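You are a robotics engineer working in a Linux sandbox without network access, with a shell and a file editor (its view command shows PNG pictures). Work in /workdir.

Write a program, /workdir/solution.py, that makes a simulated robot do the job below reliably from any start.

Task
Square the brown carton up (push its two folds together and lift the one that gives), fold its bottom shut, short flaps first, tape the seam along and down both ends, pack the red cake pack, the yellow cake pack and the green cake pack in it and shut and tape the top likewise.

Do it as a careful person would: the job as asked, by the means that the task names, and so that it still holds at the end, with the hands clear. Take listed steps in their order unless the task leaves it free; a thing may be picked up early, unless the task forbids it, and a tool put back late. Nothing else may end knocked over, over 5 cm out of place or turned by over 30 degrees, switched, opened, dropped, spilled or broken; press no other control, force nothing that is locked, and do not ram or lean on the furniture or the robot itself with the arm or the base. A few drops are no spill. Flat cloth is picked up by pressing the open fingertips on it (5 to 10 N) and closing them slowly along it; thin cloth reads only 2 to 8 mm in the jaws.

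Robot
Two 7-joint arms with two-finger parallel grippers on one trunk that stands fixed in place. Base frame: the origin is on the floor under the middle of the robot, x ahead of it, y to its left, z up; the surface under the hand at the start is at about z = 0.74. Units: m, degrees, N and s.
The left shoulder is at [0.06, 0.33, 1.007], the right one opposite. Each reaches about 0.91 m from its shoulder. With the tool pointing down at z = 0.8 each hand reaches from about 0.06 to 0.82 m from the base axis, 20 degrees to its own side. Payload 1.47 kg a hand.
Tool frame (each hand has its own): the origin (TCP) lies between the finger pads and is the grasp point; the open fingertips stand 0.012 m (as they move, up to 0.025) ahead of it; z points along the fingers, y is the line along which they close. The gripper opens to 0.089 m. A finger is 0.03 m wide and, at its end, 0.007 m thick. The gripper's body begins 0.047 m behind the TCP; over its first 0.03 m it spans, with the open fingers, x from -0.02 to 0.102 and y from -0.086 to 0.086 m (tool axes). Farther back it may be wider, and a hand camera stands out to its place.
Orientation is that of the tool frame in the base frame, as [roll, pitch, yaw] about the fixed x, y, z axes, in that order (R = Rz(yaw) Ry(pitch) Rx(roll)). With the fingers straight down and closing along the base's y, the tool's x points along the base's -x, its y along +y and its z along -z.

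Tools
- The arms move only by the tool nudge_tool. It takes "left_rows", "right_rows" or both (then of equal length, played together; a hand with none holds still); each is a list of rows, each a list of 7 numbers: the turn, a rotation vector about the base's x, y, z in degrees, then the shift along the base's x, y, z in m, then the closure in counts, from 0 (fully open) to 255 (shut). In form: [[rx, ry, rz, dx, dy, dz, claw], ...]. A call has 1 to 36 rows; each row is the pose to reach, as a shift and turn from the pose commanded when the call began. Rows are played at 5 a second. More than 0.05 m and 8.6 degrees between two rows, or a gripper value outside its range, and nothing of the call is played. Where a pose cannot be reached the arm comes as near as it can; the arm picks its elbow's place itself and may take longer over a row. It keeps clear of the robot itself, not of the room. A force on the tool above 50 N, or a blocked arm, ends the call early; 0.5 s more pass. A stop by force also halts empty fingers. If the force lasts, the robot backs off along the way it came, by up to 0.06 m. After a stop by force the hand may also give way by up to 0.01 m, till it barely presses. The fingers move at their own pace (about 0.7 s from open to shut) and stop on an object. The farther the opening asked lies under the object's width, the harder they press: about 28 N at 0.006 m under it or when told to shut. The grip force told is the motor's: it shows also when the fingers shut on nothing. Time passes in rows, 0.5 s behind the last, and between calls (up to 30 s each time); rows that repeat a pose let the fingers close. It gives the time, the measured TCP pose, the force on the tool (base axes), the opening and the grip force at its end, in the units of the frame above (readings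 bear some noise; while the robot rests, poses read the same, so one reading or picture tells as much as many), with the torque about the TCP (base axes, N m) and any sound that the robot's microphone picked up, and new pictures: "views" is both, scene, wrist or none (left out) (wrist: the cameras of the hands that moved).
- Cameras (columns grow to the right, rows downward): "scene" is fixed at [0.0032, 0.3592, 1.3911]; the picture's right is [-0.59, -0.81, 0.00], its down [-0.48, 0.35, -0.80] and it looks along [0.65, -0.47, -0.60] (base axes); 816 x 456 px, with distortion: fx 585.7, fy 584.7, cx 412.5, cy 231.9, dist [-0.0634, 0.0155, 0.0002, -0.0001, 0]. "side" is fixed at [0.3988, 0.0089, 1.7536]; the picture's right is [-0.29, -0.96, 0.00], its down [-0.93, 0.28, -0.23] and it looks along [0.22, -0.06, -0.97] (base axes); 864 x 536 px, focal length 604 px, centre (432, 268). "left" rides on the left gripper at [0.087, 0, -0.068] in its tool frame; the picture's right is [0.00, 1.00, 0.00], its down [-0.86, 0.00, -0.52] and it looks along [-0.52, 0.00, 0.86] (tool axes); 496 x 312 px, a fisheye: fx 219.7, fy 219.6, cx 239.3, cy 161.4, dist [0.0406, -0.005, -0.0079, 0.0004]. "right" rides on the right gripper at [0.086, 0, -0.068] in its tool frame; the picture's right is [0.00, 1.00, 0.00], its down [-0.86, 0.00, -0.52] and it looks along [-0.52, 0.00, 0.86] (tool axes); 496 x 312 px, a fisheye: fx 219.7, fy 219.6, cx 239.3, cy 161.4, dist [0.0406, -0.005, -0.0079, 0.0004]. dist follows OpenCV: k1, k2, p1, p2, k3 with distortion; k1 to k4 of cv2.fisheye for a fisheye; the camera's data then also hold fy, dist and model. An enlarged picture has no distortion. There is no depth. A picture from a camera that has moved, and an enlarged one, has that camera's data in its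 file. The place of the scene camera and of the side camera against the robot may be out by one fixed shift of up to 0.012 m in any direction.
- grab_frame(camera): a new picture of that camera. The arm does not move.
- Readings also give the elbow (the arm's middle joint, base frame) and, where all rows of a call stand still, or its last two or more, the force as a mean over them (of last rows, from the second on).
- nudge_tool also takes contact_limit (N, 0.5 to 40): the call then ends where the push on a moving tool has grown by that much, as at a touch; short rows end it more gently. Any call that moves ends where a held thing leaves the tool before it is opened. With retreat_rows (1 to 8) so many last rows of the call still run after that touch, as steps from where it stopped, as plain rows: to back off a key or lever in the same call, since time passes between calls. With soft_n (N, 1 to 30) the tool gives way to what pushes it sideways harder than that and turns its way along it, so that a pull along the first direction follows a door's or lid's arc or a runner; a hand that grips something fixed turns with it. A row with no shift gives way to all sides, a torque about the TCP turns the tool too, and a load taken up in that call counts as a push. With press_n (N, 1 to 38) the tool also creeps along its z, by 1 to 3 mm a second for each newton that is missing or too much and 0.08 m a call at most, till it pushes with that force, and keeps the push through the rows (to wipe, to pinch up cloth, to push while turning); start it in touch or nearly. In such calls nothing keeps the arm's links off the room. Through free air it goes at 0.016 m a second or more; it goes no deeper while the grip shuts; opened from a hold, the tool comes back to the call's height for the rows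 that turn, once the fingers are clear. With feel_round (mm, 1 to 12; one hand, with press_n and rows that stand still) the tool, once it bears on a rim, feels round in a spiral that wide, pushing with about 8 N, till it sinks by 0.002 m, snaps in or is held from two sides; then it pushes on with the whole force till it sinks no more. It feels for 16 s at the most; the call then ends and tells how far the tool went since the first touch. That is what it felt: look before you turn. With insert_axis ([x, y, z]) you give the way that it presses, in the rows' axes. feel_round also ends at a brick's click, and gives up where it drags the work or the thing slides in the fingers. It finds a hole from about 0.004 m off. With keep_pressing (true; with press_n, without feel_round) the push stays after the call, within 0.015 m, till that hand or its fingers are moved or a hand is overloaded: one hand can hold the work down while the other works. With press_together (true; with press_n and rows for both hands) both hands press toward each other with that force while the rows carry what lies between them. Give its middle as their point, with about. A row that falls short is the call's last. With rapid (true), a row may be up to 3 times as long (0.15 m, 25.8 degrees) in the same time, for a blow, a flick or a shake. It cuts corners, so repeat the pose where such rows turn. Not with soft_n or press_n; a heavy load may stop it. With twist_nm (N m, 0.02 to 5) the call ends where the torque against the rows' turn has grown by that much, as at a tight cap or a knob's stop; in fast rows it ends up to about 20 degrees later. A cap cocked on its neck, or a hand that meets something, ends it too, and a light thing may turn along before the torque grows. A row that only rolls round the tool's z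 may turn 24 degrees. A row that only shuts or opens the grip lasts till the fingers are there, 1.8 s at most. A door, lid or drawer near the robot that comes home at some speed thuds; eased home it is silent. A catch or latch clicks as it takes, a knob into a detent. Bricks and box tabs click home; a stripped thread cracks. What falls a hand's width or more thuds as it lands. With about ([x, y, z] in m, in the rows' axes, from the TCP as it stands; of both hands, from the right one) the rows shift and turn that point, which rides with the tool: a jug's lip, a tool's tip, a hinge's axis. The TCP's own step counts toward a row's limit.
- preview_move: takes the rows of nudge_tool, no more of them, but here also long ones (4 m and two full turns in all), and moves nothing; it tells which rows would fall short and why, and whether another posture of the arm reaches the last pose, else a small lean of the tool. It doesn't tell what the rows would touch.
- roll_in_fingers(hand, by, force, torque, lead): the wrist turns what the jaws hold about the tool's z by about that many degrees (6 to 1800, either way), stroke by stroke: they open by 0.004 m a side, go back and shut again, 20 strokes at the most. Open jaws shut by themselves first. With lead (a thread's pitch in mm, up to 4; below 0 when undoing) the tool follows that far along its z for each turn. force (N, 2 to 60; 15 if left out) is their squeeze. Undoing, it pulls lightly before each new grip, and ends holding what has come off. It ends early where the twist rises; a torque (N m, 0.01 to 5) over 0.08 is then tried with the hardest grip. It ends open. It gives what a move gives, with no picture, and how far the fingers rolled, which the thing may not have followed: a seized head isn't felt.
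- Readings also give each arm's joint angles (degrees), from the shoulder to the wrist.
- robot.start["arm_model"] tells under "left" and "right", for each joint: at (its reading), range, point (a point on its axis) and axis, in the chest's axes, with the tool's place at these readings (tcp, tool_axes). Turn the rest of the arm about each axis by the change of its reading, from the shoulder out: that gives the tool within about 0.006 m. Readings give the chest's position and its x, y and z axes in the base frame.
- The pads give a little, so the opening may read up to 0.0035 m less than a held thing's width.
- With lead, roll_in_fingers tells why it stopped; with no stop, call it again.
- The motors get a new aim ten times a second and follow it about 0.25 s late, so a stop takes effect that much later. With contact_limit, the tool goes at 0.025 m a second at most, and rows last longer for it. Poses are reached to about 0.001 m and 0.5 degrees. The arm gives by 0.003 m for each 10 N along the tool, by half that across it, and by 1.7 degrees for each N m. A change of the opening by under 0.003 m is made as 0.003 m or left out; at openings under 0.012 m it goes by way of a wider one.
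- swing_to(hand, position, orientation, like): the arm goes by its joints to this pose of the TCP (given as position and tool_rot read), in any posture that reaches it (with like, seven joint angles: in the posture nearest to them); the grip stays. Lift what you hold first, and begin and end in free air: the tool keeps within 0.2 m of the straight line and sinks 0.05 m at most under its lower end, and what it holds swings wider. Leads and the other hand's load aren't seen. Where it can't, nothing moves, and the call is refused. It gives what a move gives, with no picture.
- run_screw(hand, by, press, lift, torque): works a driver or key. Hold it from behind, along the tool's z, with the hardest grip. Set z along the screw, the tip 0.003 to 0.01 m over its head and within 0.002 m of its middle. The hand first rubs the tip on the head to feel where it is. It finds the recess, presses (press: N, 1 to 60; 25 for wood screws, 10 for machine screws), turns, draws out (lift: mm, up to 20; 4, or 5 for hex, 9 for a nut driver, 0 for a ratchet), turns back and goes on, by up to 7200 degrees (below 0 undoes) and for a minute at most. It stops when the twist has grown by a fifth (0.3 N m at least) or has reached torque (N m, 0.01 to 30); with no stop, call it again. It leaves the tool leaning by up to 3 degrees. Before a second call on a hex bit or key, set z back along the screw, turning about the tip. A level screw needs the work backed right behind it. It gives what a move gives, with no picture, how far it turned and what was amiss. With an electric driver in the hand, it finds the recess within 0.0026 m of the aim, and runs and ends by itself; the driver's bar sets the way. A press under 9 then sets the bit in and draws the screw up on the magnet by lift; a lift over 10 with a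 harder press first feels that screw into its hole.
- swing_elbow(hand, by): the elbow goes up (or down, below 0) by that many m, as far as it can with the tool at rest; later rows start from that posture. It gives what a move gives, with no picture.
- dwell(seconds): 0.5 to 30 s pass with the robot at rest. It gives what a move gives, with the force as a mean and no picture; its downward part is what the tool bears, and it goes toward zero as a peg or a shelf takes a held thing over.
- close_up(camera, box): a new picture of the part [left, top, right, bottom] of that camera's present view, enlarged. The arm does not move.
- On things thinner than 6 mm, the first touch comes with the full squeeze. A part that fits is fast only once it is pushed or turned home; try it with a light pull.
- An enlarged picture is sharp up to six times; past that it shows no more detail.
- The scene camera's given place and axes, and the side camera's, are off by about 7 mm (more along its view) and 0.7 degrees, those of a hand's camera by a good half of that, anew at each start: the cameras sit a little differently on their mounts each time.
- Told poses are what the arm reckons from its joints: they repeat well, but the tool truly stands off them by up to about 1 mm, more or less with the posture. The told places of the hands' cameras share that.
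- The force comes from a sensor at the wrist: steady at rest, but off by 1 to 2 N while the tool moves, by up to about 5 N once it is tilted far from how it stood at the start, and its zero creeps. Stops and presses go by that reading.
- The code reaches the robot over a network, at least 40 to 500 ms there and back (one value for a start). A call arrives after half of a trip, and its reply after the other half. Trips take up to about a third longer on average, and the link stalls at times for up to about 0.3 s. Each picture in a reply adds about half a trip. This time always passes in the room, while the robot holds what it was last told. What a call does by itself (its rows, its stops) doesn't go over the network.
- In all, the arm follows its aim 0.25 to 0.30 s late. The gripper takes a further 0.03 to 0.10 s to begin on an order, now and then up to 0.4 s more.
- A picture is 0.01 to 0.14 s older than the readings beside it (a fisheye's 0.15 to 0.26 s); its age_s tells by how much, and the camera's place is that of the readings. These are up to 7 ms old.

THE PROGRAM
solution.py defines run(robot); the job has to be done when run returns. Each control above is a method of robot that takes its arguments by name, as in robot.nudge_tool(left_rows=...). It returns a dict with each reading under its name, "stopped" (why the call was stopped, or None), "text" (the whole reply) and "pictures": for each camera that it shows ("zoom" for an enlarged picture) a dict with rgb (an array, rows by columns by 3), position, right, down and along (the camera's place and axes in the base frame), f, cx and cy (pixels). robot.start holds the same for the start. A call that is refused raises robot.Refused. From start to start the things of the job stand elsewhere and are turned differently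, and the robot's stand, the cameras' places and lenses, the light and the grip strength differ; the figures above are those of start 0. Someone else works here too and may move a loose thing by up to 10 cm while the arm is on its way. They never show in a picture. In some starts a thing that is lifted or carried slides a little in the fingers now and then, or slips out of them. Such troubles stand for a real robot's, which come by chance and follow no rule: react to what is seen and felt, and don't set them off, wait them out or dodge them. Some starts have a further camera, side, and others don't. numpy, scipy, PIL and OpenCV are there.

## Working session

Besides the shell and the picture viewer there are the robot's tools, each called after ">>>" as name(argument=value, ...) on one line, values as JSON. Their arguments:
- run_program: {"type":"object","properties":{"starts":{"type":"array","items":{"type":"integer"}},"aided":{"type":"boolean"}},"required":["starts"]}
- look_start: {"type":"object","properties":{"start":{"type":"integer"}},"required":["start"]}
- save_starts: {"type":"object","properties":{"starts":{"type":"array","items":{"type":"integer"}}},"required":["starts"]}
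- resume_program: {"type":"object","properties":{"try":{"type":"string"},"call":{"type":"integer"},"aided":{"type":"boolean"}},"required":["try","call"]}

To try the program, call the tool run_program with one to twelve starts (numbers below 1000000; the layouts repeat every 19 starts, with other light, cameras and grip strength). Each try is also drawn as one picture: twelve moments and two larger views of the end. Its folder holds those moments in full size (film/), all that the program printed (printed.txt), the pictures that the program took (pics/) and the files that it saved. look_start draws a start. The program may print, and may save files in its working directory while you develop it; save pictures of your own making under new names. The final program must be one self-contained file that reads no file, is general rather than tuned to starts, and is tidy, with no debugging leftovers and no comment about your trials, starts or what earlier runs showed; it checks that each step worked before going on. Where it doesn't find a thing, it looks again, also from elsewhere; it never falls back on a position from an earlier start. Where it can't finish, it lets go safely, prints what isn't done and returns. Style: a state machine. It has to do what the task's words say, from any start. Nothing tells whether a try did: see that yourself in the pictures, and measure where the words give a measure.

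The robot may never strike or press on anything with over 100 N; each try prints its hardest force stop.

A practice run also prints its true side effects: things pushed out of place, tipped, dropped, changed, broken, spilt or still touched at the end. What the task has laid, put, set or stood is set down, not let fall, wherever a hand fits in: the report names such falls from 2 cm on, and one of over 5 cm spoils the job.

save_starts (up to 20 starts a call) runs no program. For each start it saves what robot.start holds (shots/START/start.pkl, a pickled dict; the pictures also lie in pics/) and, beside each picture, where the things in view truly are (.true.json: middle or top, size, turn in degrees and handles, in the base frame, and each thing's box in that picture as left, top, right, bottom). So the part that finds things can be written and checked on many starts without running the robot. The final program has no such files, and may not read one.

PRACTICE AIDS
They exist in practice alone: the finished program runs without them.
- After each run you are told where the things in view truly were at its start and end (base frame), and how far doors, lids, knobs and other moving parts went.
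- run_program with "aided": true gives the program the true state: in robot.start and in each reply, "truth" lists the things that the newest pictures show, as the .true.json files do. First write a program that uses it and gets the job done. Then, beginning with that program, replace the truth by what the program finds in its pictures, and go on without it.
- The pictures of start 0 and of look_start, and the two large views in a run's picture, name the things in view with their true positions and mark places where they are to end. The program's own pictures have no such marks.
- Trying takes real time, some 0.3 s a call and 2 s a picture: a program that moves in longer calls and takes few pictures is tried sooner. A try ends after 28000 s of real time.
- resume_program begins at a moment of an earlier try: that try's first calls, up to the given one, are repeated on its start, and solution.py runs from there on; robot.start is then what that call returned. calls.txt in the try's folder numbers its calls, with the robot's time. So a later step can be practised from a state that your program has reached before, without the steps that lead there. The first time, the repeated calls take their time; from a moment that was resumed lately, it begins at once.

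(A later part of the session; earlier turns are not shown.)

```bash
cd /workdir && cat dev/f_eyes.py
```

```text
# ---------------------------------------------------------------------------------------------- eyes

class Camera:
    """What is learnt about a hand's camera: how it sits on its mount, and how it shows the table's colour."""
    spread = np.array([0.007] * 3 + [0.004] * 3)

    def __init__(self):
        self.numbers = np.zeros(6)
        self.table_tint = np.array([-0.32, -0.13])


class View:
    """A fisheye picture, its colours sorted into kinds, and the part of it that the robot does not hide."""

    def __init__(self, picture, camera, balls):
        self.camera, self.picture = camera, picture
        self.told_axes = np.column_stack([picture['right'], picture['down'], picture['along']])
        self.focal = np.array([picture['f'], picture['fy']])
        self.middle = np.array([picture['cx'], picture['cy']])
        self.rgb = picture['rgb'].astype(np.float32)
        self.free = self.unhidden(balls)
        self.kinds = self.sort_colours()

    def pose(self):
        twist, shift = np.split(self.camera.numbers, 2)
        return self.picture['position'] + self.told_axes @ shift, self.told_axes @ Rotation.from_rotvec(twist).as_matrix()

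    def bend(self, angle):
        return angle * np.polyval([*self.picture['dist'][::-1], 1], angle * angle)

    def pixels(self, points):
        origin, axes = self.pose()
        d = (points - origin) @ axes
        off = np.hypot(d[..., 0], d[..., 1]) + 1e-12
        angle = np.minimum(np.arctan2(off, d[..., 2]), 1.4)
        return d[..., :2] * (self.bend(angle) / off)[..., None] * self.focal + self.middle

    def read(self, image, points):
        """The image's values where these points show; 0 outside it."""
        uv = self.pixels(points).reshape(-1, 2).astype(np.float32)
        count = len(uv)
        uv = np.resize(uv, (count // 1024 + 1, 1024, 2))
        values = cv2.remap(image, uv, None, cv2.INTER_LINEAR).reshape(-1, *image.shape[2:])[:count]
        return values.reshape(points.shape[:-1] + image.shape[2:])

    def unhidden(self, balls):
        rows, columns = self.rgb.shape[:2]
        grid = (np.stack(np.meshgrid(np.arange(0.5, columns, 2), np.arange(0.5, rows, 2)), -1) - self.middle) / self.focal
        off = np.linalg.norm(grid, axis=-1, keepdims=True) + 1e-9
        angles = np.linspace(0, 1.4, 100)
        angle = np.interp(off, self.bend(angles), angles)
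        origin, axes = self.pose()
        rays = np.concatenate([grid / off * np.sin(angle), np.cos(angle)], -1) @ axes.T
        free = angle[..., 0] < 1.06
        for *centre, radius in balls:
            to = centre - origin
            if to @ to > (radius + 0.012) ** 2:
                free &= rays @ to < np.sqrt(to @ to - (radius + 0.006) ** 2)
        free = cv2.resize(free.astype(np.float32), (columns, rows), interpolation=cv2.INTER_NEAREST)
        free[:2] = free[-2:] = free[:, :2] = free[:, -2:] = 0
        return free

    def sort_colours(self):
        """Maps from 0 to 1, from red and blue against green, taken relative to the table top."""
        smooth = cv2.GaussianBlur(self.rgb, (0, 0), 0.8) + 8
        tint = np.log(smooth[..., [0, 2]] / smooth[..., 1:2])
        for reach in (0.17, 0.08):
            top = (np.abs(tint - self.camera.table_tint).max(-1) < reach) & (smooth[..., 1] > 45) & (self.free > 0)
            if top.mean() > 0.04:
                self.camera.table_tint = np.median(tint[top], axis=0)
        red, blue = np.moveaxis(tint - self.camera.table_tint, -1, 0)

        def above(value, low, high):
            return np.clip((value - low) / (high - low), 0, 1).astype(np.float32)

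        def around(at_red, at_blue, wide_red, wide_blue):
            return 1 - above(np.hypot((red - at_red) / wide_red, (blue - at_blue) / wide_blue), 0.6, 1.4)

        lit = above(smooth.max(-1), 22, 34)
        table, card = around(0.02, 0, 0.17, 0.10) * lit, around(0.48, -0.17, 0.20, 0.15) * lit
        warm = above(red, 0.2, 0.36) * above(-blue, 0, 0.1)
        return {'table': table, 'card': card, 'carton': warm * (1 - above(red - blue, 1.5, 1.8)) * lit,
                'tape': above(red, 0.5, 0.6) * above(-blue, 0.3, 0.45),
                'pack': (1 - table) * (1 - card),
                'white': around(0.32, 0.08, 0.15, 0.13) * above(smooth[..., 1], 60, 90),
                'blue': above(blue - red / 2, 0.15, 0.35) * above(blue, 0.1, 0.25) * lit,
                'red': above(red + blue / 2, 0.55, 0.8),
                'yellow': above(-blue - red, 0, 0.2) * above(red, 0.2, 0.35),
                'green': above(-blue - red / 2, 0.08, 0.22) * (1 - above(red, 0.1, 0.25))}

    def shows_tape(self, points, across):
        """Whether the carton is more orange at these points than beside them, or else shines there."""
        def colour(offset):
            spots = points[:, None] + offset * np.array([-1.25, -1, -0.75, 0.75, 1, 1.25])[:, None] * across
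            return np.log(np.median(self.read(self.rgb, spots), axis=1) + 8)

        red, _, blue = (colour(0.012) - colour(0.046)).T
        return (red - blue > 0.15) | (blue > 0.17)

    def grain(self, sights):
        """The size of a pixel at the ends of these lines of sight, but no finer than the models are."""
        return np.maximum(np.linalg.norm(sights, axis=1) / self.focal[0], 0.0012)

    def edges(self, kind, points, outward, reach):
        """How far outward from each point that kind of colour ends, whether it does, and whether it could show."""
        steps = np.arange(-reach - 4, reach + 5)
        pixel = self.grain(points - self.pose()[0])
        lines = points[:, None] + steps[:, None] * (outward * pixel[:, None])[:, None]
        colour, free = self.read(self.kinds[kind], lines), self.read(self.free, lines) > 0.99
        windows = np.lib.stride_tricks.sliding_window_view
        drop = windows(colour, 9, 1) @ np.array([1, 2, 2, 1, 0, -1, -2, -2, -1]) / 6 * windows(free, 9, 1).all(-1)
        best = (drop * (1 - 0.3 * np.abs(steps[4:-4]) / reach)).argmax(1)
        each = np.arange(len(points))
        rgb = windows(self.read(self.rgb, lines), 7, 1)[each, best + 1]
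        inner, outer = rgb[..., 0], rgb[..., -1]
        share = np.einsum('nck,nc->nk', rgb[..., 1:-1] - outer[..., None], inner - outer)
        share = np.clip(share / (((inner - outer) ** 2).sum(1, keepdims=True) + 1e-6), 0, 1)
        place = best - reach - 2.5 + share.sum(1)
        return place * pixel, drop[each, best] > 0.35, free[:, reach:reach + 9].all(1)


class Plan:
    """Views laid together as maps from above."""
    CELL = 0.005
    XS, YS = np.arange(0.1, 1.25, CELL), np.arange(-0.95, 0.75, CELL)

    def __init__(self, views):
        self.views, self.maps = views, {}

    def map(self, kind, height):
        """How much each place at this height shows in that kind of colour; a fifth where no view shows it."""
        if (kind, height) not in self.maps:
            points = np.stack(np.broadcast_arrays(self.XS[:, None], self.YS, TABLE + height), -1)
            sums = sum(v.read(np.dstack([v.kinds[kind] * v.free, v.free]), points) for v in self.views)
            self.maps[kind, height] = (sums[..., 0] + 0.01) / (sums[..., 1] + 0.05)
        return self.maps[kind, height]

    def table(self):
        """The outline of the table top."""
        top = cv2.morphologyEx((self.map('table', 0) > 0.6).astype(np.uint8), cv2.MORPH_OPEN, np.ones((5, 5)))
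        _, labels, stats, _ = cv2.connectedComponentsWithStats(top)
        rows, columns = np.nonzero(top * (stats[labels, cv2.CC_STAT_AREA] > 0.03 * top.sum()))
        return cv2.convexHull(np.column_stack([self.XS[rows], self.YS[columns]]).astype(np.float32))[:, 0].astype(float)

    def candidates(self, thing, table, reach, count=3):
        """Places and yaws on the table, within reach of where the thing was, at which its pattern fits best."""
        places = np.stack(np.broadcast_arrays(self.XS[:, None], self.YS), -1)
        on_table = (inside(places, table) > 0.015) & (np.linalg.norm(places - thing.numbers[:2], axis=-1) < reach)
        cells = int(max(np.abs(patch[2]).max() for patch in thing.pattern()) * 1.25 / self.CELL) + 1
        x, y = np.mgrid[-cells:cells + 1, -cells:cells + 1] * self.CELL
        scores = np.zeros((len(thing.yaws), *on_table.shape), np.float32)
        for score, yaw in zip(scores, thing.yaws):
            u, v = x * cos(yaw) + y * sin(yaw), y * cos(yaw) - x * sin(yaw)
            for kind, height, (u0, u1, v0, v1), weight in thing.pattern():
                patch = (u0 < u) & (u < u1) & (v0 < v) & (v < v1)
                score += weight * cv2.filter2D(self.map(kind, height), -1, patch / patch.sum())
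        scores *= on_table
        found = []
        for _ in range(count):
            k, i, j = np.unravel_index(scores.argmax(), scores.shape)
            found.append((scores[k, i, j], [self.XS[i], self.YS[j], thing.yaws[k]]))
            scores[np.abs(wrap(thing.yaws - thing.yaws[k], thing.period)) < 25, max(i - 5, 0):i + 6, max(j - 5, 0):j + 6] = 0
        return [place for score, place in found if score > 0.7 * found[0][0]]


class Thing:
    """A model made of boxes, each with its kind of colour. Its numbers begin with x, y and yaw."""
    name, spread, tolerance = 'thing', np.array([0.05, 0.05, 20]), 0.007
    yaws, period, least_seen = np.arange(-180, 0, 6), 180, 25

    def __init__(self, *numbers):
        self.numbers = np.array(numbers, float)
        self.quality = self.seen = 0
        self.kinds = np.array([kind for kind, _ in self.parts()])
        self.marks = np.array([[i, axis, *np.insert(signs, axis, (2 * k + 1) / count - 1)]
                               for i, (kind, b) in enumerate(self.parts()) if kind
                               for axis, count in enumerate(np.rint(b[:, 4] / 0.006).astype(int))
                               for signs in itertools.product((-1.0, 1.0), repeat=2) for k in range(count)])

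    def parts(self):
        """Kinds and boxes, in its own frame. The boxes of a kind make one outline, in the colour that is its first word.

        A box without a kind only hides what is behind it."""
        raise NotImplementedError

    def pattern(self):
        """What it shows from above: kinds of colour, heights, rectangles in its own frame, and weights."""
        raise NotImplementedError

    def pose(self):
        return turn(Z, self.numbers[2]), np.array([*self.numbers[:2], TABLE])

    def boxes(self):
        return placed([b for _, b in self.parts()], *self.pose())

    def bulk(self):
        """The boxes to keep clear of."""
        return self.boxes()

    def middle(self):
        return self.boxes()[0, :, 3]

    def found(self):
        return self.quality > 0.55 and self.seen >= self.least_seen

    def merit(self):
        return self.quality ** 2 * self.seen ** 0.5

    def looks_right(self, views):
        """Whether the outline that was found is this thing's and not another's."""
        return True

    def shapes(self):
        """Other shapes that it may have taken."""
        return []

    def apart_from(self, other):
        x, y, yaw = self.numbers[:3] - other.numbers[:3]
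        return np.hypot(x, y) > self.tolerance or abs(yaw) > 6

    def become(self, other):
        vars(self).update(vars(other))

    def mark_points(self, boxes, which):
        """Places along the boxes' edges, and the directions of those edges."""
        marks = self.marks[which]
        b = boxes[marks[:, 0].astype(int)]
        return (b[:, :, 3] + np.einsum('nij,nj->ni', b[:, :, :3], marks[:, 2:] * b[:, :, 4]),
                b[np.arange(len(b)), :, marks[:, 1].astype(int)])

    def sight(self, view, others, reach):
        """Which marks lie on an outline found in the view, the planes through the camera in which it was found,
        and how many marks should show."""
        boxes, (eye, axes) = self.boxes(), view.pose()
        chosen, planes, due = [np.zeros(0, int)], [np.zeros((0, 3))], 0
        for kind in sorted(set(self.kinds) - {''}):
            which = np.flatnonzero(self.kinds[self.marks[:, 0].astype(int)] == kind)
            points, along = self.mark_points(boxes, which)
            across = np.cross(along, unit(points - eye))
            slanted, across = np.linalg.norm(across, axis=1) > 0.3, unit(across + 1e-9)
            hits = np.isfinite([first_hit(eye, unit(points + s * across - eye), boxes[self.kinds == kind])
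                                for s in (-0.006, -0.0015, 0.0015, 0.006)])
            side = (np.array([1, 1, -1, -1]) @ hits / 2).astype(int) * slanted
            which, points, along, outward = (a[side != 0] for a in (which, points, along, across * side[:, None]))
            hiding = [*others, *boxes[self.kinds != kind]]
            clear = np.all([first_hit(eye, unit(points + s * outward - eye), hiding) > np.linalg.norm(points - eye, axis=1) - 0.006
                            for s in (-0.004, 0.004)], axis=0)
            if clear.any():
                offset, found, shows = view.edges(kind.split()[0], points, outward, reach)
                chosen.append(which[found & clear])
                planes.append((unit(np.cross(along, points + offset[:, None] * outward - eye)) @ axes)[found & clear])
                due += (shows & clear).sum()
        return np.concatenate(chosen), np.concatenate(planes), due


def adjust(things, views, others, reaches=(20, 12, 6, 3, 3), cameras=()):
    """Change the numbers of the things, and of the cameras, till the outlines lie on the edges in the views."""
    owners = [*things, *cameras]
    first, spread = (np.concatenate([getattr(o, name) for o in owners]) for name in ('numbers', 'spread'))
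    cuts = np.cumsum([len(o.numbers) for o in owners])[:-1]

    def misses(change):
        for owner, numbers in zip(owners, np.split(first + change * spread, cuts)):
            owner.numbers = numbers
        poses, found = [v.pose() for v in views], []
        for thing, sights in zip(things, sightings):
            boxes, parts = thing.boxes(), []
            for view, (eye, axes), (which, planes, _) in zip(views, poses, sights):
                lines = thing.mark_points(boxes, which)[0] - eye
                parts.append((lines @ axes * planes).sum(1) / view.grain(lines))
            found.append(np.concatenate(parts))
        return found

    change, one = np.zeros(len(first)), np.eye(len(first))
    for reach in reaches:
        sightings = [[t.sight(v, [*others, *(b for u in things if u is not t for b in u.boxes())], reach) for v in views]
                     for t in things]
        miss = np.concatenate(misses(change))
        slope = np.array([np.concatenate(misses(change + 0.01 * e)) - miss for e in one]) / 0.01
        step = 0 * change
        for scale in (1, 0.5, 0.3, 0.2, 0.2):
            weighted = slope * 0.5 / (1 + ((miss + step @ slope) / (scale * reach)) ** 2)
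            step = np.linalg.solve(weighted @ slope.T + one, -weighted @ miss - change)
        change = change + step
        left = misses(change)
    for thing, sights, miss in zip(things, sightings, left):
        thing.seen = sum(due for _, _, due in sights)
        thing.quality = (np.abs(miss) < 1.5).sum() / (thing.seen + 5)


def locate(thing, views, others, table, reach):
    """A copy of the thing, fitted where it was or wherever else within reach of there it fits better."""
    was, fits = thing.numbers, []
    for x, y, yaw in [was[:3], *Plan(views).candidates(thing, table, reach)]:
        fit = copy.copy(thing)
        fit.numbers = np.array([x, y, was[2] + wrap(yaw - was[2], thing.period), *was[3:]])
        adjust([fit], views, others)
        fit.quality *= fit.looks_right(views)
        fits.append(fit)
    return max(fits, key=Thing.merit)


class Pack(Thing):
    """A cake pack, lying on a face or on a long side, on the table or on the carton's floor."""

    def __init__(self, colour, x, y, yaw, size=PACK):
        self.colour, self.name, self.size, self.floor = colour, colour + ' pack', size, 0.0
        super().__init__(x, y, yaw)

    def parts(self):
        return [('pack', box([0, 0, self.size[2] / 2], EYE, self.size))]

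    def pose(self):
        return turn(Z, self.numbers[2]), np.array([*self.numbers[:2], TABLE + self.floor])

    def shapes(self):
        return [Pack(self.colour, *self.numbers, self.size[[0, 2, 1]])]

    def balls(self):
        return np.array([(s, 0, self.size[2] / 2, 0.034) for s in (-0.042, 0, 0.042)])

    def looks_right(self, views):
        b, spots = self.boxes()[0], np.array(list(itertools.product(np.linspace(-0.8, 0.8, 7), (-0.6, 0, 0.6), [1])))
        top = b[:, 3] + (spots * b[:, 4]) @ b[:, :3].T
        shown = {colour: sum(v.read(v.kinds[colour] * v.free, top).sum() for v in views) for colour in PACKS}
        return shown[self.colour] == max(shown.values()) > 2

    def pattern(self):
        (u, v), top = self.size[:2] / 2, self.floor + self.size[2]
        return [(self.colour, top, (-u, u, -v, v), 1), (self.colour, self.floor, (-u, u, -v, v), 0.5),
                ('pack', top, (-u, u, -v, v), 0.5),
                (self.colour, top, (-u - 0.03, u + 0.03, -v - 0.03, v + 0.03), -0.5)]


class Gun(Thing):
    """The tape gun: x runs along the handle toward the roller, z along the roll's axle, away from the side plate.

    It belongs on that plate. Its last three numbers count only after a fall: its pitch, its roll, how far it is raised."""
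    name, yaws, period = 'tape gun', np.arange(-180, 180, 6), 360
    HANDLE, ROLL, ROLLER = np.array([[-0.0915, -0.0175, 0.029], [0.033, 0.01, 0.029], [0.140, -0.049, 0.029]])
    NOSE = ROLLER + 0.012 * X
    ROLLER_RADIUS = 0.014

    def __init__(self, x, y, yaw, *tumble):
        self.spread = np.array([0.05, 0.05, 20, *((15, 15, 0.03) if tumble else (0, 0, 0))])
        self.tolerance = 0.018 if tumble else 0.007
        super().__init__(x, y, yaw, *(tumble or (0, 0, 0)))
        self.marks = self.marks[(self.marks[:, 0] == 0) | (self.marks[:, 1] != 0)]  # of the discs, only the rims

    def pose(self):
        x, y, yaw, pitch, roll, rise = self.numbers
        axes = turn(Z, yaw) @ turn(Y, pitch) @ turn(X, roll)
        return axes, [x, y, TABLE + rise] + self.ROLL[2] * (Z - axes[:, 2])

    def balls(self):
        return np.array([*((*(self.ROLL + 0.028 * heading(a)), 0.031) for a in range(0, 360, 60)),
                         (0.14, -0.049, 0.042, 0.016), (0.14, -0.049, 0.016, 0.016), (0.105, -0.03, 0.029, 0.028),
                         (-0.14, -0.0175, 0.029, 0.018), (-0.11, -0.0175, 0.029, 0.018)])

    @staticmethod
    @functools.cache
    def parts():
        return [('blue', box(Gun.HANDLE, EYE, [0.123, 0.022, 0.028])),
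                *((f'blue hub {s}', b) for s in (-1, 1) for b in disc(Gun.ROLL + s * 0.024 * Z, 0.0365, 0.002)),
                *(('tape', b) for b in disc(Gun.ROLL, 0.0525, 0.048)),
                ('', box([0.115, -0.042, 0.027], EYE, [0.078, 0.042, 0.05])),
                ('', box([0.012, -0.011, 0.001], EYE, [0.105, 0.064, 0.002])),
                ('', box([0.085, -0.028, 0.001], turn(Z, -44), [0.1, 0.04, 0.002]))]

    def pattern(self):
        return [('blue', 0.04, (-0.15, -0.03, -0.029, -0.006), 1), ('blue', 0.053, (0.005, 0.061, -0.018, 0.038), 1),
                ('tape', 0.053, (-0.02, 0.086, -0.043, 0.063), 1)]

    def bulk(self):
        return placed([self.parts()[0][1], box([0.067, 0, 0.029], EYE, [0.174, 0.125, 0.058])], *self.pose())

    def settle(self):
        """Bring a fallen gun that seems to lie about on the table exactly onto it, and tell whether it can lie as it seems."""
        lowest = corners(self.boxes())[:, 2].min() - TABLE
        if abs(lowest) < 0.02:
            self.numbers[5] -= lowest
        self.spread[3:] = 0
        return lowest > -0.02

    def guesses(self, views, count=8):
        """Poses of any kind near to here that have the handle where all views show blue, and the roll in its place."""
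        def share(kind, points):
            sums = sum(v.read(np.dstack([v.kinds[kind] * v.free, v.free]), points) for v in views)
            return sums[..., 0] / np.maximum(sums[..., 1], 2)

        grid = np.mgrid[-0.45:0.45:0.008, -0.45:0.45:0.008, 0.012:0.3:0.008].reshape(3, -1).T + [*self.numbers[:2], TABLE]
        blue, chance = grid[share('blue', grid) > 0.6], np.random.default_rng(0)
        if not len(blue):
            return []
        ends = chance.choice(blue, (2, 40000))
        tail, head = ends[:, np.argsort(np.abs(np.linalg.norm(ends[1] - ends[0], axis=1) - 0.09))[:6000]]
        line = head - tail
        angles = np.column_stack([bearing(line.T), -bearing([np.hypot(*line.T[:2]), line[:, 2]]), 45 * chance.integers(8, size=len(line))])
        turns = Rotation.from_euler('ZYX', angles, degrees=True).as_matrix()

        def at(points):
            return tail[:, None] + (np.array(points) - self.HANDLE + 0.052 * X) @ turns.transpose(0, 2, 1)

        ring = at([self.ROLL + 0.043 * heading(a) for a in range(-20, 201, 44)])
        scores = (2 * share('blue', at([self.HANDLE + s * X for s in np.linspace(-0.055, 0.045, 6)])).mean(1)
                  - 0.5 * share('blue', at([self.HANDLE - 0.072 * X]))[:, 0] + share('tape', ring).mean(1)
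                  + 0.3 * share('pack', at([self.ROLLER]))[:, 0])
        scores -= 30 * shortfall(ring[..., 2].min(1), TABLE - 0.005)
        middles, found = at([self.ROLL * Z])[:, 0], []
        for _ in range(count):
            k = scores.argmax()
            found.append(Gun(*middles[k, :2], *angles[k], middles[k, 2] - TABLE - self.ROLL[2]))
            scores[(np.abs(wrap(angles - angles[k])).max(1) < 30) & (np.linalg.norm(middles - middles[k], axis=1) < 0.05)] = -1
        return found


class Held(Thing):
    """A thing in a hand's jaws. They come down its z to a point of it and close across its y; or they are rolled from
    there about its x. They are pitched toward that x, with the camera on that side (1) or on the other (-1).

    Its numbers: how far they have slid along and across it since, and pivoted."""
    spread, least_seen = np.array([0.006, 0.006, 8]), 8

    def __init__(self, thing, hand, point, pitch, side=1, roll=0, hangs=False):
        self.thing, self.hand, self.point, self.pitch, self.side = thing, hand, np.array(point), pitch, side
        self.rolled, self.hangs, self.tool = turn(X, roll), hangs, None
        self.width = 2 * abs(self.rolled[:, 1] @ thing.parts()[0][1][:, 4])
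        super().__init__(0, 0, 0)
        self.marks = thing.marks

    def parts(self):
        return self.thing.parts()

    def grip(self):
        """The tool's axes and place in the thing's frame."""
        along, up, pivot = self.numbers
        axes = self.rolled @ turn(Y, -self.pitch - pivot) @ frame(-Z, self.side * X)
        return axes, self.point + self.rolled @ [along, 0, up] - 0.013 * self.hangs * axes[:, 2]

    def pose(self):
        R, p = self.grip()
        return self.tool.R @ R.T, self.tool.p - self.tool.R @ R.T @ p

    def hand_for(self, axes, origin, claw=255, lift=0.0):
        """The pose of the hand that gives the thing this pose, or one that much higher."""
        R, p = self.grip()
        return Pose(origin + axes @ p + lift * Z, axes @ R, claw)

    def balls(self):
        (R, p), balls = self.grip(), self.thing.balls()
        return np.column_stack([(balls[:, :3] - p) @ R, balls[:, 3] + 0.02 * self.hangs])

    def pivoted(self, angle):
        other = copy.copy(self)
        other.numbers = self.numbers + [0, 0, angle]
        return other

    def roll_shown(self, view):
        """How much of the gun's roll shows in its colours; the blue of its hub counts for half, as the handle is blue too."""
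        rim = corners(self.boxes()[self.kinds == 'tape'])
        points = rim.mean(0) + np.array([0.3, 0.6, 0.85])[:, None, None] * (rim - rim.mean(0))
        return view.read(np.maximum(view.kinds['tape'], view.kinds['blue'] / 2), points).mean()

    def raised(self, axes, origin, dip):
        """The pose of a gun that the jaws have raised from this one, about its nose, till it dips by that angle."""
        jaws = axes @ self.rolled[:, 1]
        spin = turn(jaws * np.sign(jaws @ np.cross(Z, axes[:, 0])), dip + np.degrees(np.arcsin(axes[2, 0])))
        return spin @ axes, origin + (axes - spin @ axes) @ Gun.NOSE

    def arc(self, axes, origin, dips, claw):
        """Poses of the hand that raise or lower the gun about its nose. The hand does not turn: the gun pivots."""
        poses = [self.raised(axes, origin, dip) for dip in dips]
        places = [at + R @ self.point for R, at in poses]
        return [shifted(self.hand_for(*poses[0], claw), place - places[0]) for place in places]


class Leaflet(Thing):
    """A leaning board; its origin is the middle of its lower edge."""
    period = 360

    def parts(self):
        slope = turn(X, 63)
        return [('white', box(slope @ [0, 0.1485, -0.001], slope, [0.42, 0.297, 0.002])),
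                ('', box([0, 0.165, 0.125], EYE, [0.40, 0.055, 0.25]))]

    def pattern(self):
        return [('white', 0, (-0.2, 0.2, 0, 0.03), 1), ('white', 0, (-0.2, 0.2, -0.03, 0), -1),
                ('table', 0, (-0.2, 0.2, 0, 0.05), -0.5), ('white', 0, (-0.27, -0.22, 0, 0.03), -0.6),
                ('white', 0, (0.22, 0.27, 0, 0.03), -0.6)]


class Carton(Thing):
    """The carton, lying or standing. Its own x runs along its length, its own y toward its far or upper end.

    Its numbers: x and y of its middle when square, yaw, the angle between its walls, and how far the left, right, near
    and far flaps of that end are folded in. The flaps of the other end are open or shut."""
    name, tolerance = 'carton', 0.01

    def __init__(self, standing, other_end_shut, x, y, yaw, squareness=90, flaps=(0, 0, 0, 0), give=(3, 3)):
        self.standing, self.other_end_shut = standing, other_end_shut
        self.spread = np.array([0.05, 0.05, 20, give[0], *np.broadcast_to(give[1], 4)])
        super().__init__(x, y, yaw, squareness, *flaps)

    def pose(self):
        height = LONG_HINGE + (BOARD / 2 if self.other_end_shut else FLAP) if self.standing else WIDTH / 2 + BOARD
        return turn(Z, self.numbers[2]) @ turn(X, 90 * self.standing), np.array([*self.numbers[:2], TABLE + height])

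    def parts(self):
        return [('carton', b) for b in self.boards(self.numbers[4:])]

    def middle(self):
        return self.boxes()[:4, :, 3].mean(0)

    def is_shut(self):
        return self.numbers[6:].min() > 78

    def shapes(self):
        if self.standing:
            return [Carton(True, self.other_end_shut, *self.numbers[:4], (short, short, near, far), (2, 15))
                    for short, near, far in ((0, 0, 0), (0, -24, -24), (65, -10, -10), (87, 50, -10), (87, 50, 50), (90, 90, 90))]
        angles = () if self.is_shut() else (2, 20, 40, 60, 80, 100)
        return [Carton(False, False, *self.numbers[:3], angle, give=(12, 2)) for angle in angles]

    def level_axes(self):
        """Along it from left to right, and across it from near to far."""
        return heading(self.numbers[2]), heading(self.numbers[2] + 90)

    def folded(self, short, near=None, far=None):
        """Its boxes with the flaps at these angles; the long ones stay as they are unless given."""
        long = [self.numbers[6 + k] if angle is None else angle for k, angle in enumerate((near, far))]
        return placed(self.boards([short, short, *long]), *self.pose())

    def hinge(self, flap):
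        """The middle of a flap's hinge, and the way inward from it."""
        b = self.folded(0, 0, 0)[8 + flap]
        return b[:, 3] - FLAP / 2 * b[:, 1], b[:, 2]

    def boards(self, flaps):
        """Four walls, four flaps of the other end, and four flaps at these angles."""
        side = np.array([cos(self.numbers[3]), 0, sin(self.numbers[3])])
        middle, walls, shut, folded = (side - Z) * WIDTH / 2, [], [], []
        for at, along, angle in zip((-X * LENGTH, X * LENGTH, side * WIDTH, -side * WIDTH), (-side, side, -X, X), flaps):
            short = abs(at[0]) == LENGTH
            width, hinge = (WIDTH, SHORT_HINGE) if short else (LENGTH, LONG_HINGE)
            axes = np.column_stack([along, Y, np.cross(along, Y)])
            centre = middle + at / 2 - axes[:, 2] * BOARD / 2
            walls.append(box(centre, axes, [width + BOARD, 2 * hinge + BOARD, BOARD]))
            for end, fold, found in ((-1, 90 * self.other_end_shut, shut), (1, angle, folded)):
                tilted = axes @ turn(X, end * fold)
                found.append(box(centre + end * (hinge * Y + FLAP / 2 * tilted[:, 1]), tilted, [width - 0.006 * short, FLAP, BOARD]))
        return walls + shut + folded

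    def pattern(self):
        u, v, shear = LENGTH / 2, LONG_HINGE + FLAP, WIDTH * cos(self.numbers[3])
        if self.standing:
            return [('card', h, (-u, u, -WIDTH / 2, WIDTH / 2), 1) for h in (0, self.pose()[1][2] - TABLE + LONG_HINGE)]
        near = -LONG_HINGE if self.other_end_shut else -v
        return [('card', 0.003, (-u, u, near, v), 1),
                ('card', 0.006 + WIDTH * sin(self.numbers[3]), (shear - u, shear + u, near, v), 1),
                ('card', 0.003, (-u - 0.03, u + max(shear, 0) + 0.03, near - 0.03, v + 0.03), -0.5)]
```

```bash
cd /workdir && cat dev/f_dbg.py ed.py; cat dev/d1.py; cat dev/drylib.py
```

```text
# ======== practice shim
import sys, builtins, pickle, base64, zlib, time, traceback
np.set_printoptions(precision=3, suppress=True, linewidth=200)
_log = open('log.txt', 'w', buffering=1)
_dump = open('dump.pkl', 'wb')
def print(*a): builtins.print(*a, file=_log)
def plain(o):
    if isinstance(o, (Thing, Camera)): return ('@', type(o).__name__, {k: plain(v) for k, v in o.__dict__.items() if k not in ('marks', 'kinds')})
    if isinstance(o, Pose): return ('@', 'Pose', tuple(o))
    if type(o) is dict: return {k: plain(v) for k, v in o.items()}
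    if type(o) is list: return [plain(v) for v in o]
    return o
def unplain(o):
    if type(o) is tuple and len(o) == 3 and isinstance(o[0], str) and o[0] == '@':
        if o[1] == 'Pose': return Pose(*o[2])
        c = globals()[o[1]]; x = c.__new__(c); d = unplain(o[2]); x.__dict__.update(d)
        if isinstance(x, Held) and 'side' not in d: x.side, x.rolled, x.hangs, x.width = 1, EYE, False, 2 * x.thing.parts()[0][1][1, 4]
        if isinstance(x, Gun):
            if len(d['numbers']) == 3: d['numbers'] = np.array([*d['numbers'], 0, 0, 0])
            Gun.__init__(x, *d['numbers'][:3]); x.__dict__.update(d)
        elif isinstance(x, Thing): Thing.__init__(x, *d['numbers']); x.__dict__.update(d)
        if isinstance(x, Held): x.marks = x.thing.marks
        return x
    if type(o) is dict: return {k: unplain(v) for k, v in o.items()}
    if type(o) is list: return [unplain(v) for v in o]
    return o
def true_carton(T):
    T = {n.replace('brown carton ', ''): t for n, t in T.items() if 'carton' in n and 'leaf' not in n}
    ang = lambda n: np.radians(T[n]['now'])
    th = [ang(n) for n in ('left wall', 'right wall') if n in T] + [np.pi - ang(n) for n in ('back wall',) if n in T]
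    if not th: return ''
    th = th[0]; d = .08 * np.array([np.cos(th), 0, np.sin(th)])
    M = {'brown carton': -d - .0015 * Z, 'back wall': d + .0015 * Z, 'left wall': -.1065 * X, 'right wall': .1065 * X}
    for w, c, n, hy in (('front', M['brown carton'], Z, .0457), ('back', M['back wall'], -Z, .0457), ('left', M['left wall'], np.cross(Y, d / .08), .0417), ('right', M['right wall'], -np.cross(Y, d / .08), .0417)):
        for e, s in (('bottom', -1), ('top', 1)):
            k = f'{w} {e} flap'
            if k in T: M[k] = c + s * hy * Y + .0407 * (s * Y * np.cos(ang(k)) + n * np.sin(ang(k)))
    ks = [k for k in M if k in T]
    if len(ks) < 3: return ''
    A = np.array([M[k] for k in ks]); B = np.array([T[k]['centre'] for k in ks])
    R = Rotation.align_vectors(B - B.mean(0), A - A.mean(0))[0].as_matrix(); C = B.mean(0) - R @ A.mean(0)
    O = C - R @ (d * X)
    return 'C%s O%s yaw %.1f up %s tilt %.1f th %.1f ' % (C, O[:2], bearing(R[:, 0]), R[2].round(0), np.degrees(np.arccos(min(1, np.abs(R[2]).max()))), np.degrees(th)) + ' '.join(''.join(x[0] for x in n.split()[:2]) + '=%.0f' % T[n]['now'] for n in sorted(T) if 'flap' in n and abs(T[n]['now']) > .5)
class Spy:
    def __init__(s, robot, n): s.r, s.n, s.start, s.Refused, s.truth, s.t = robot, n, dict(robot.start), robot.Refused, {}, 0
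    def __getattr__(s, name):
        def call(**k):
            try: r = getattr(s.r, name)(**k)
            except s.Refused as e:
                print(f'      refused {name} {k.get("hand")}: {str(e)[:150]}'); raise
            s.n += 1; s.t = r.get('time_s', s.t)
            s.truth.update({t['name']: t for t in r.get('truth') or []})
            extra = ' '.join(f'{a}={str(v)[:160]}' for a, v in r.items() if v and (a in ('stopped', 'heard') or 'short' in a))
            if name == 'nudge_tool' or extra:
                print(f'      [{s.n}] {name[:5]} t={s.t:.0f}', *(f"{h[0].upper()}{np.array(r[h + '_position'])} F{np.round(r[h + '_force'], 1)} w{r[h + '_width']:.4f} g{r[h + '_finger_force']:.0f}" for h in HANDS if h + '_rows' in k or k.get('hand') == h), extra)
            if name == 'grab_frame': s.pic[k['camera']] = s.n
            return r
        return call
    pic = {}
class Halt(Exception): pass
def tell(t): return f'{getattr(t, "colour", type(t).__name__)}{t.numbers.round(4) if len(t.numbers) < 4 else t.numbers[:2].round(4)}{"" if len(t.numbers) < 4 else t.numbers[2:].round(3 if isinstance(t, Gun) else 1)} q{t.quality:.2f}/{t.seen}'
def snapshot(job):
    return plain({k: v for k, v in job.__dict__.items() if k != 'hands' and not callable(v)}), plain({k: getattr(job.hands, k) for k in ('aim', 'load')})
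def run(robot):
    snap = pickle.loads(zlib.decompress(base64.b64decode(SNAP))) if 'SNAP' in globals() else None
    spy = Spy(robot, snap['n'] if snap else 0)
    if snap: spy.start.update(snap['model'])
    model = {k: spy.start[k] for k in ('arm_model', 'chest axes', 'chest position')}
    job = Job(spy); stops = dict(globals().get('STOP', {}))
    if snap:
        job.__dict__.update(unplain(snap['job'][0])); job.hands.__dict__.update(unplain(snap['job'][1]))
        job.hands.table = job.table
        same = {t.name: t for t in (job.carton, job.gun, *job.packs)}
        if job.held: job.held.thing = same[job.held.thing.name]
        if job.slipped: job.slipped = same[job.slipped.name]
    def put(**k): pickle.dump(k, _dump); _dump.flush()
    def state(name):
        f = getattr(job, name)
        def g():
            print(f'== {name} call {spy.n} t={spy.t:.0f} cpu={time.process_time():.0f}')
            put(kind='state', state=name, n=spy.n, model=model, job=snapshot(job), joints={h: job.hands.joints(h) for h in HANDS})
            if name in stops:
                stops[name] -= 1
                if stops[name] < 0: raise Halt
            return f()
        setattr(job, name, g)
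    for name in STATES: state(name)
    views, sight, plan, pair, feel = job.views, job.sight, job.hands.plan, job.hands.pair, job.feel
    def v(*h):
        spy.truth = {}; V = views(*h)
        put(kind='views', n={x: spy.pic[x] for x in h}, balls=np.vstack([job.hands.balls(x) for x in HANDS]), job=snapshot(job), truth=spy.truth, pictures={x: {k: a for k, a in w.picture.items() if k != 'rgb'} for x, w in zip(h, V)})
        if spy.truth: print('   true', [spy.pic[x] for x in h], true_carton(spy.truth), *(f"{n.split()[0]}{t['centre']}{t['yaw']:.0f}" + (f"/{t['tilt']}" if t.get('tilt') else '') for n, t in spy.truth.items() if 'pack' in n or 'gun' in n))
        return V
    def u(V, thing, *a, **k):
        r = sight(V, thing, *a, **k)
        if thing is job.carton or r.found() or sys._getframe(1).f_code.co_name != 'notice': print('   fit', tell(r))
        return r
    def fl():
        feel(); print('   feel', job.held.numbers.round(4), f'q{job.held.quality:.2f}/{job.held.seen}')
    job.feel = fl
    fetch = job.fetch_gun
    def fg():
        print('   fallen', tell(job.gun)); return fetch()
    job.fetch_gun = fg
    if 'EXTRA' in globals(): EXTRA(job, spy)
    def show(h, w):
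        if len(w.poses) > 1: print('    plan', h, w.option, w.margins.round(1), w.postures[0].round(0))
    def p(h, *a, **k):
        w = plan(h, *a, **k); show(h, w); return w
    def pr(*a):
        c = pair(*a)
        for h in c: show(h, c[h])
        return c
    swing = job.hands.swing
    def sw(h, q, *a, **k):
        H = job.hands; q0 = H.joints(h); t0 = spy.t; B = H.arms[h].balls(np.linspace(q0, q, 30), H.aim[h].claw, H.load[h])
        gaps = (distance(B[..., :3], job.room()) - B[..., 3]).min(), ball_gap(B, H.balls(OTHER[h])).min()
        try: swing(h, q, *a, **k)
        finally:
            off = np.abs(H.joints(h) - q).max()
            if off > 3 or min(gaps) < .015 or 'SWINGS' in globals(): print(f'      [{spy.n}] swing {h} {q0.round(0)} -> {q.round(0)} {spy.t - t0:.1f}s gaps {gaps[0]:.3f} {gaps[1]:.3f}', f'GOT {H.joints(h).round(0)}' * int(off > 3))
    job.hands.swing = sw
    job.views, job.sight, job.hands.plan, job.hands.pair = v, u, p, pr
    try: job.run(*([snap['state']] if snap else []))
    except Halt: pass
    except Exception: print(traceback.format_exc()[-1500:])
    print(f'== end call {spy.n} t={spy.t:.0f} cpu={time.process_time():.0f}', *map(tell, [*job.loose(), job.leaflet]), *(c.numbers for c in job.cameras.values()), dict(job.count))
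    put(kind='state', state='end', n=spy.n, model=model, job=snapshot(job))
STATES = 'survey make_room bring_carton square true_up turn_over fold_short fold_long take_gun tape return_gun check_tape spread_flaps check_packs push_pack pack recover take_stock find_gun fetch_gun find_pack'.split()
def sub(f,old,new,n=1):
    s=open(f'/workdir/dev/{f}.py').read();assert old in s,(f,old);open(f'/workdir/dev/{f}.py','w').write(s.replace(old,new,n))
def between(f,a,b,new):
    s=open(f'/workdir/dev/{f}.py').read();i=s.index(a);k=s.index(b,i) if b else len(s);open(f'/workdir/dev/{f}.py','w').write(s[:i]+new+s[k:])
# d1.py RUN CALL [-x -v -s] : dry-run one state from a snapshot
exec(open('/workdir/dev/drylib.py').read())
a=[x for x in sys.argv[1:] if x[0]!='-']
r,j,state=snap(a[0],int(a[1]),*a[2:3]);print(state,*map(tell,[*j.loose(),j.leaflet]),'edge',j.table[:,0].min().round(3),'spot',j.work_spot())
try: print(getattr(j,state)())
except Trouble as e: print('TROUBLE',e)
print(notes)
import pickle,sys,time,traceback
for f in ('f_head','f_eyes','f_arm','f_hands','f_job'): exec(compile(open(f'/workdir/dev/{f}.py').read(),f,'exec'))
exec(open('/workdir/dev/explain.py').read())
np.set_printoptions(precision=2,suppress=True,linewidth=170)
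V='-v' in sys.argv;X_='-x' in sys.argv;UNTIL=([a[2:] for a in sys.argv if a.startswith('-u')]+['done'])[0]
class Fake:
    class Refused(Exception): pass
    def __init__(s,i):
        s.start=pickle.load(open(f'/workdir/shots/{i}/start.pkl','rb'));s.arms={h:Arm(s.start,h) for h in HANDS}
        s.q={h:np.array(s.start[h+'_joint angles']) for h in HANDS};s.t=0;s.err=0
    def reply(s):
        r={'stopped':None}
        for h in HANDS:
            (p,),(R,),_,_=s.arms[h].forward(s.q[h])
            r.update({h+'_position':p,h+'_tool_rot':Rotation.from_matrix(R).as_euler('xyz',degrees=True),h+'_joint angles':s.q[h],h+'_force':[0,0,0],h+'_width':.05,h+'_finger_force':0})
        return r
    def dwell(s,seconds): s.t+=seconds;return s.reply()
    def swing_to(s,hand,position,like,orientation): s.t+=1.5+np.abs(s.q[hand]-like).max()/90;s.q[hand]=np.array(like);return s.reply()
    def nudge_tool(s,contact_limit=None,**k):
        for n,rows in k.items():
            h=n[:-5];(p,),(R,),_,_=s.arms[h].forward(s.q[h])
            if contact_limit: rows=rows[:max(1,len(rows)*11//20)]
            for r in rows[2::3]+rows[-1:]:
                (s.q[h],),(e,)=s.arms[h].solve(p+r[3:6],Rotation.from_rotvec(r[:3],degrees=True).as_matrix()@R,s.q[h],10);s.err=max(s.err,e)
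        s.t+=len(rows)/5+.6;r=s.reply()
        if contact_limit: r['stopped']='row %d force as was asked'%len(rows)
        return r
def require(c,m):
    if not c and 'no clear way' in m: raise Trouble(m)
Hands.press=lambda s,h,d,f,z,give=0:0.004
Job.views=lambda s,*h:[]
def sight(s,views,t,*a):
    t.quality,t.seen=1,99;return t
Job.sight=sight;Job.feel=lambda s:None;Job.gripping=lambda s:True;View.shows_tape=None
def check_tape(s):
    s.ends_taped=1+s.carton.other_end_shut;return 'done' if s.carton.other_end_shut else 'turn_over'
Job.check_tape=check_tape
_plans=Hands.plans;_plan=Hands.plan;_pair=Hands.pair;notes=[];last={}
def plans(s,hand,options,make,*a,**k):
    tag=f'{hand[0]}:{make.__qualname__.replace("Job.","").replace(".<locals>","")}';options=list(options);last[hand]=tag
    W=_plans(s,hand,options,make,*a,**k)
    if not W or W[0].margins.min()<.25:
        notes.append(tag+(' %s%.1f'%('cjre'[W[0].margins.argmin()],W[0].margins.min()) if W else ' NONE'))
        if X_: print('    ',tag);explain(s,hand,options,make,*a,**k,top=1 if W else 3)
    return W
def show(h,w):
    if V and 'watch' not in last[h]: print('    ',last[h],w.option,w.margins,w.postures[0].round(0))
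def plan(s,hand,*a,**k):
    w=_plan(s,hand,*a,**k);show(hand,w);return w
def pair(a,b):
    c=_pair(a,b);g=ball_gap(np.vstack(c['left'].balls),np.vstack(c['right'].balls)).min()
    for h in c: show(h,c[h])
    m=min(g/.03,*(w.margins.min() for w in c.values()))
    if V: print('     gap %.3f'%g)
    if m<.25: notes.append('pair %s %.1f'%(last['left'],m))
    return c
Hands.plans=plans;Hands.plan=plan;Hands.pair=staticmethod(pair)
_swing=Hands.swing
L=pickle.load(open('/workdir/v/layouts.pkl','rb'))
def setup(i):
    r=Fake(i);j=Job(r);W,table=L[i];j.table=table.reshape(-1,2).astype(float);notes.clear();j.hands.table=j.table
    for t,v in zip([j.carton,*j.packs,j.gun,j.leaflet],W.values()): t.numbers[:len(v)]=v
    return r,j
def swing(s,h,q,*a):
    q0=s.joints(h);d=np.abs(q-q0).max()
    if '-s' in sys.argv: print('        swing',h,q0.round(0),q.round(0),'%.0f'%d)
    s.robot.swung=getattr(s.robot,'swung',0)+d;_swing(s,h,q,*a)
Hands.swing=swing
_d=open('/workdir/dev/f_dbg.py').read();exec(_d[_d.index('def plain'):_d.index('class Spy')]);exec(_d[_d.index('def tell'):_d.index('def snapshot')])
sys.path.insert(0,'/workdir');from go import load
def snap(run,n,state=None):
    d=[x for x in load(run) if x['kind']=='state' and x['n']==n and state in (None,x['state'])][-1]
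    r=Fake(0);r.start.update(d['model']);r.arms={h:Arm(r.start,h) for h in HANDS};j=Job(r)
    j.__dict__.update(unplain(d['job'][0]));j.hands.__dict__.update(unplain(d['job'][1]));j.hands.table=j.table
    same={t.name:t for t in (j.carton,j.gun,*j.packs)}
    if j.held: j.held.thing=same[j.held.thing.name]
    if j.slipped: j.slipped=same[j.slipped.name]
    for h in HANDS:
        if 'joints' in d: r.q[h]=d['joints'][h]
        else: r.q[h]=j.hands.plan(h,[()],lambda:[j.hands.aim[h]],[j.SLAB],seeds=80).postures[0]
    j.hands.reading=r.reply();notes.clear()
    return r,j,d['state']
```

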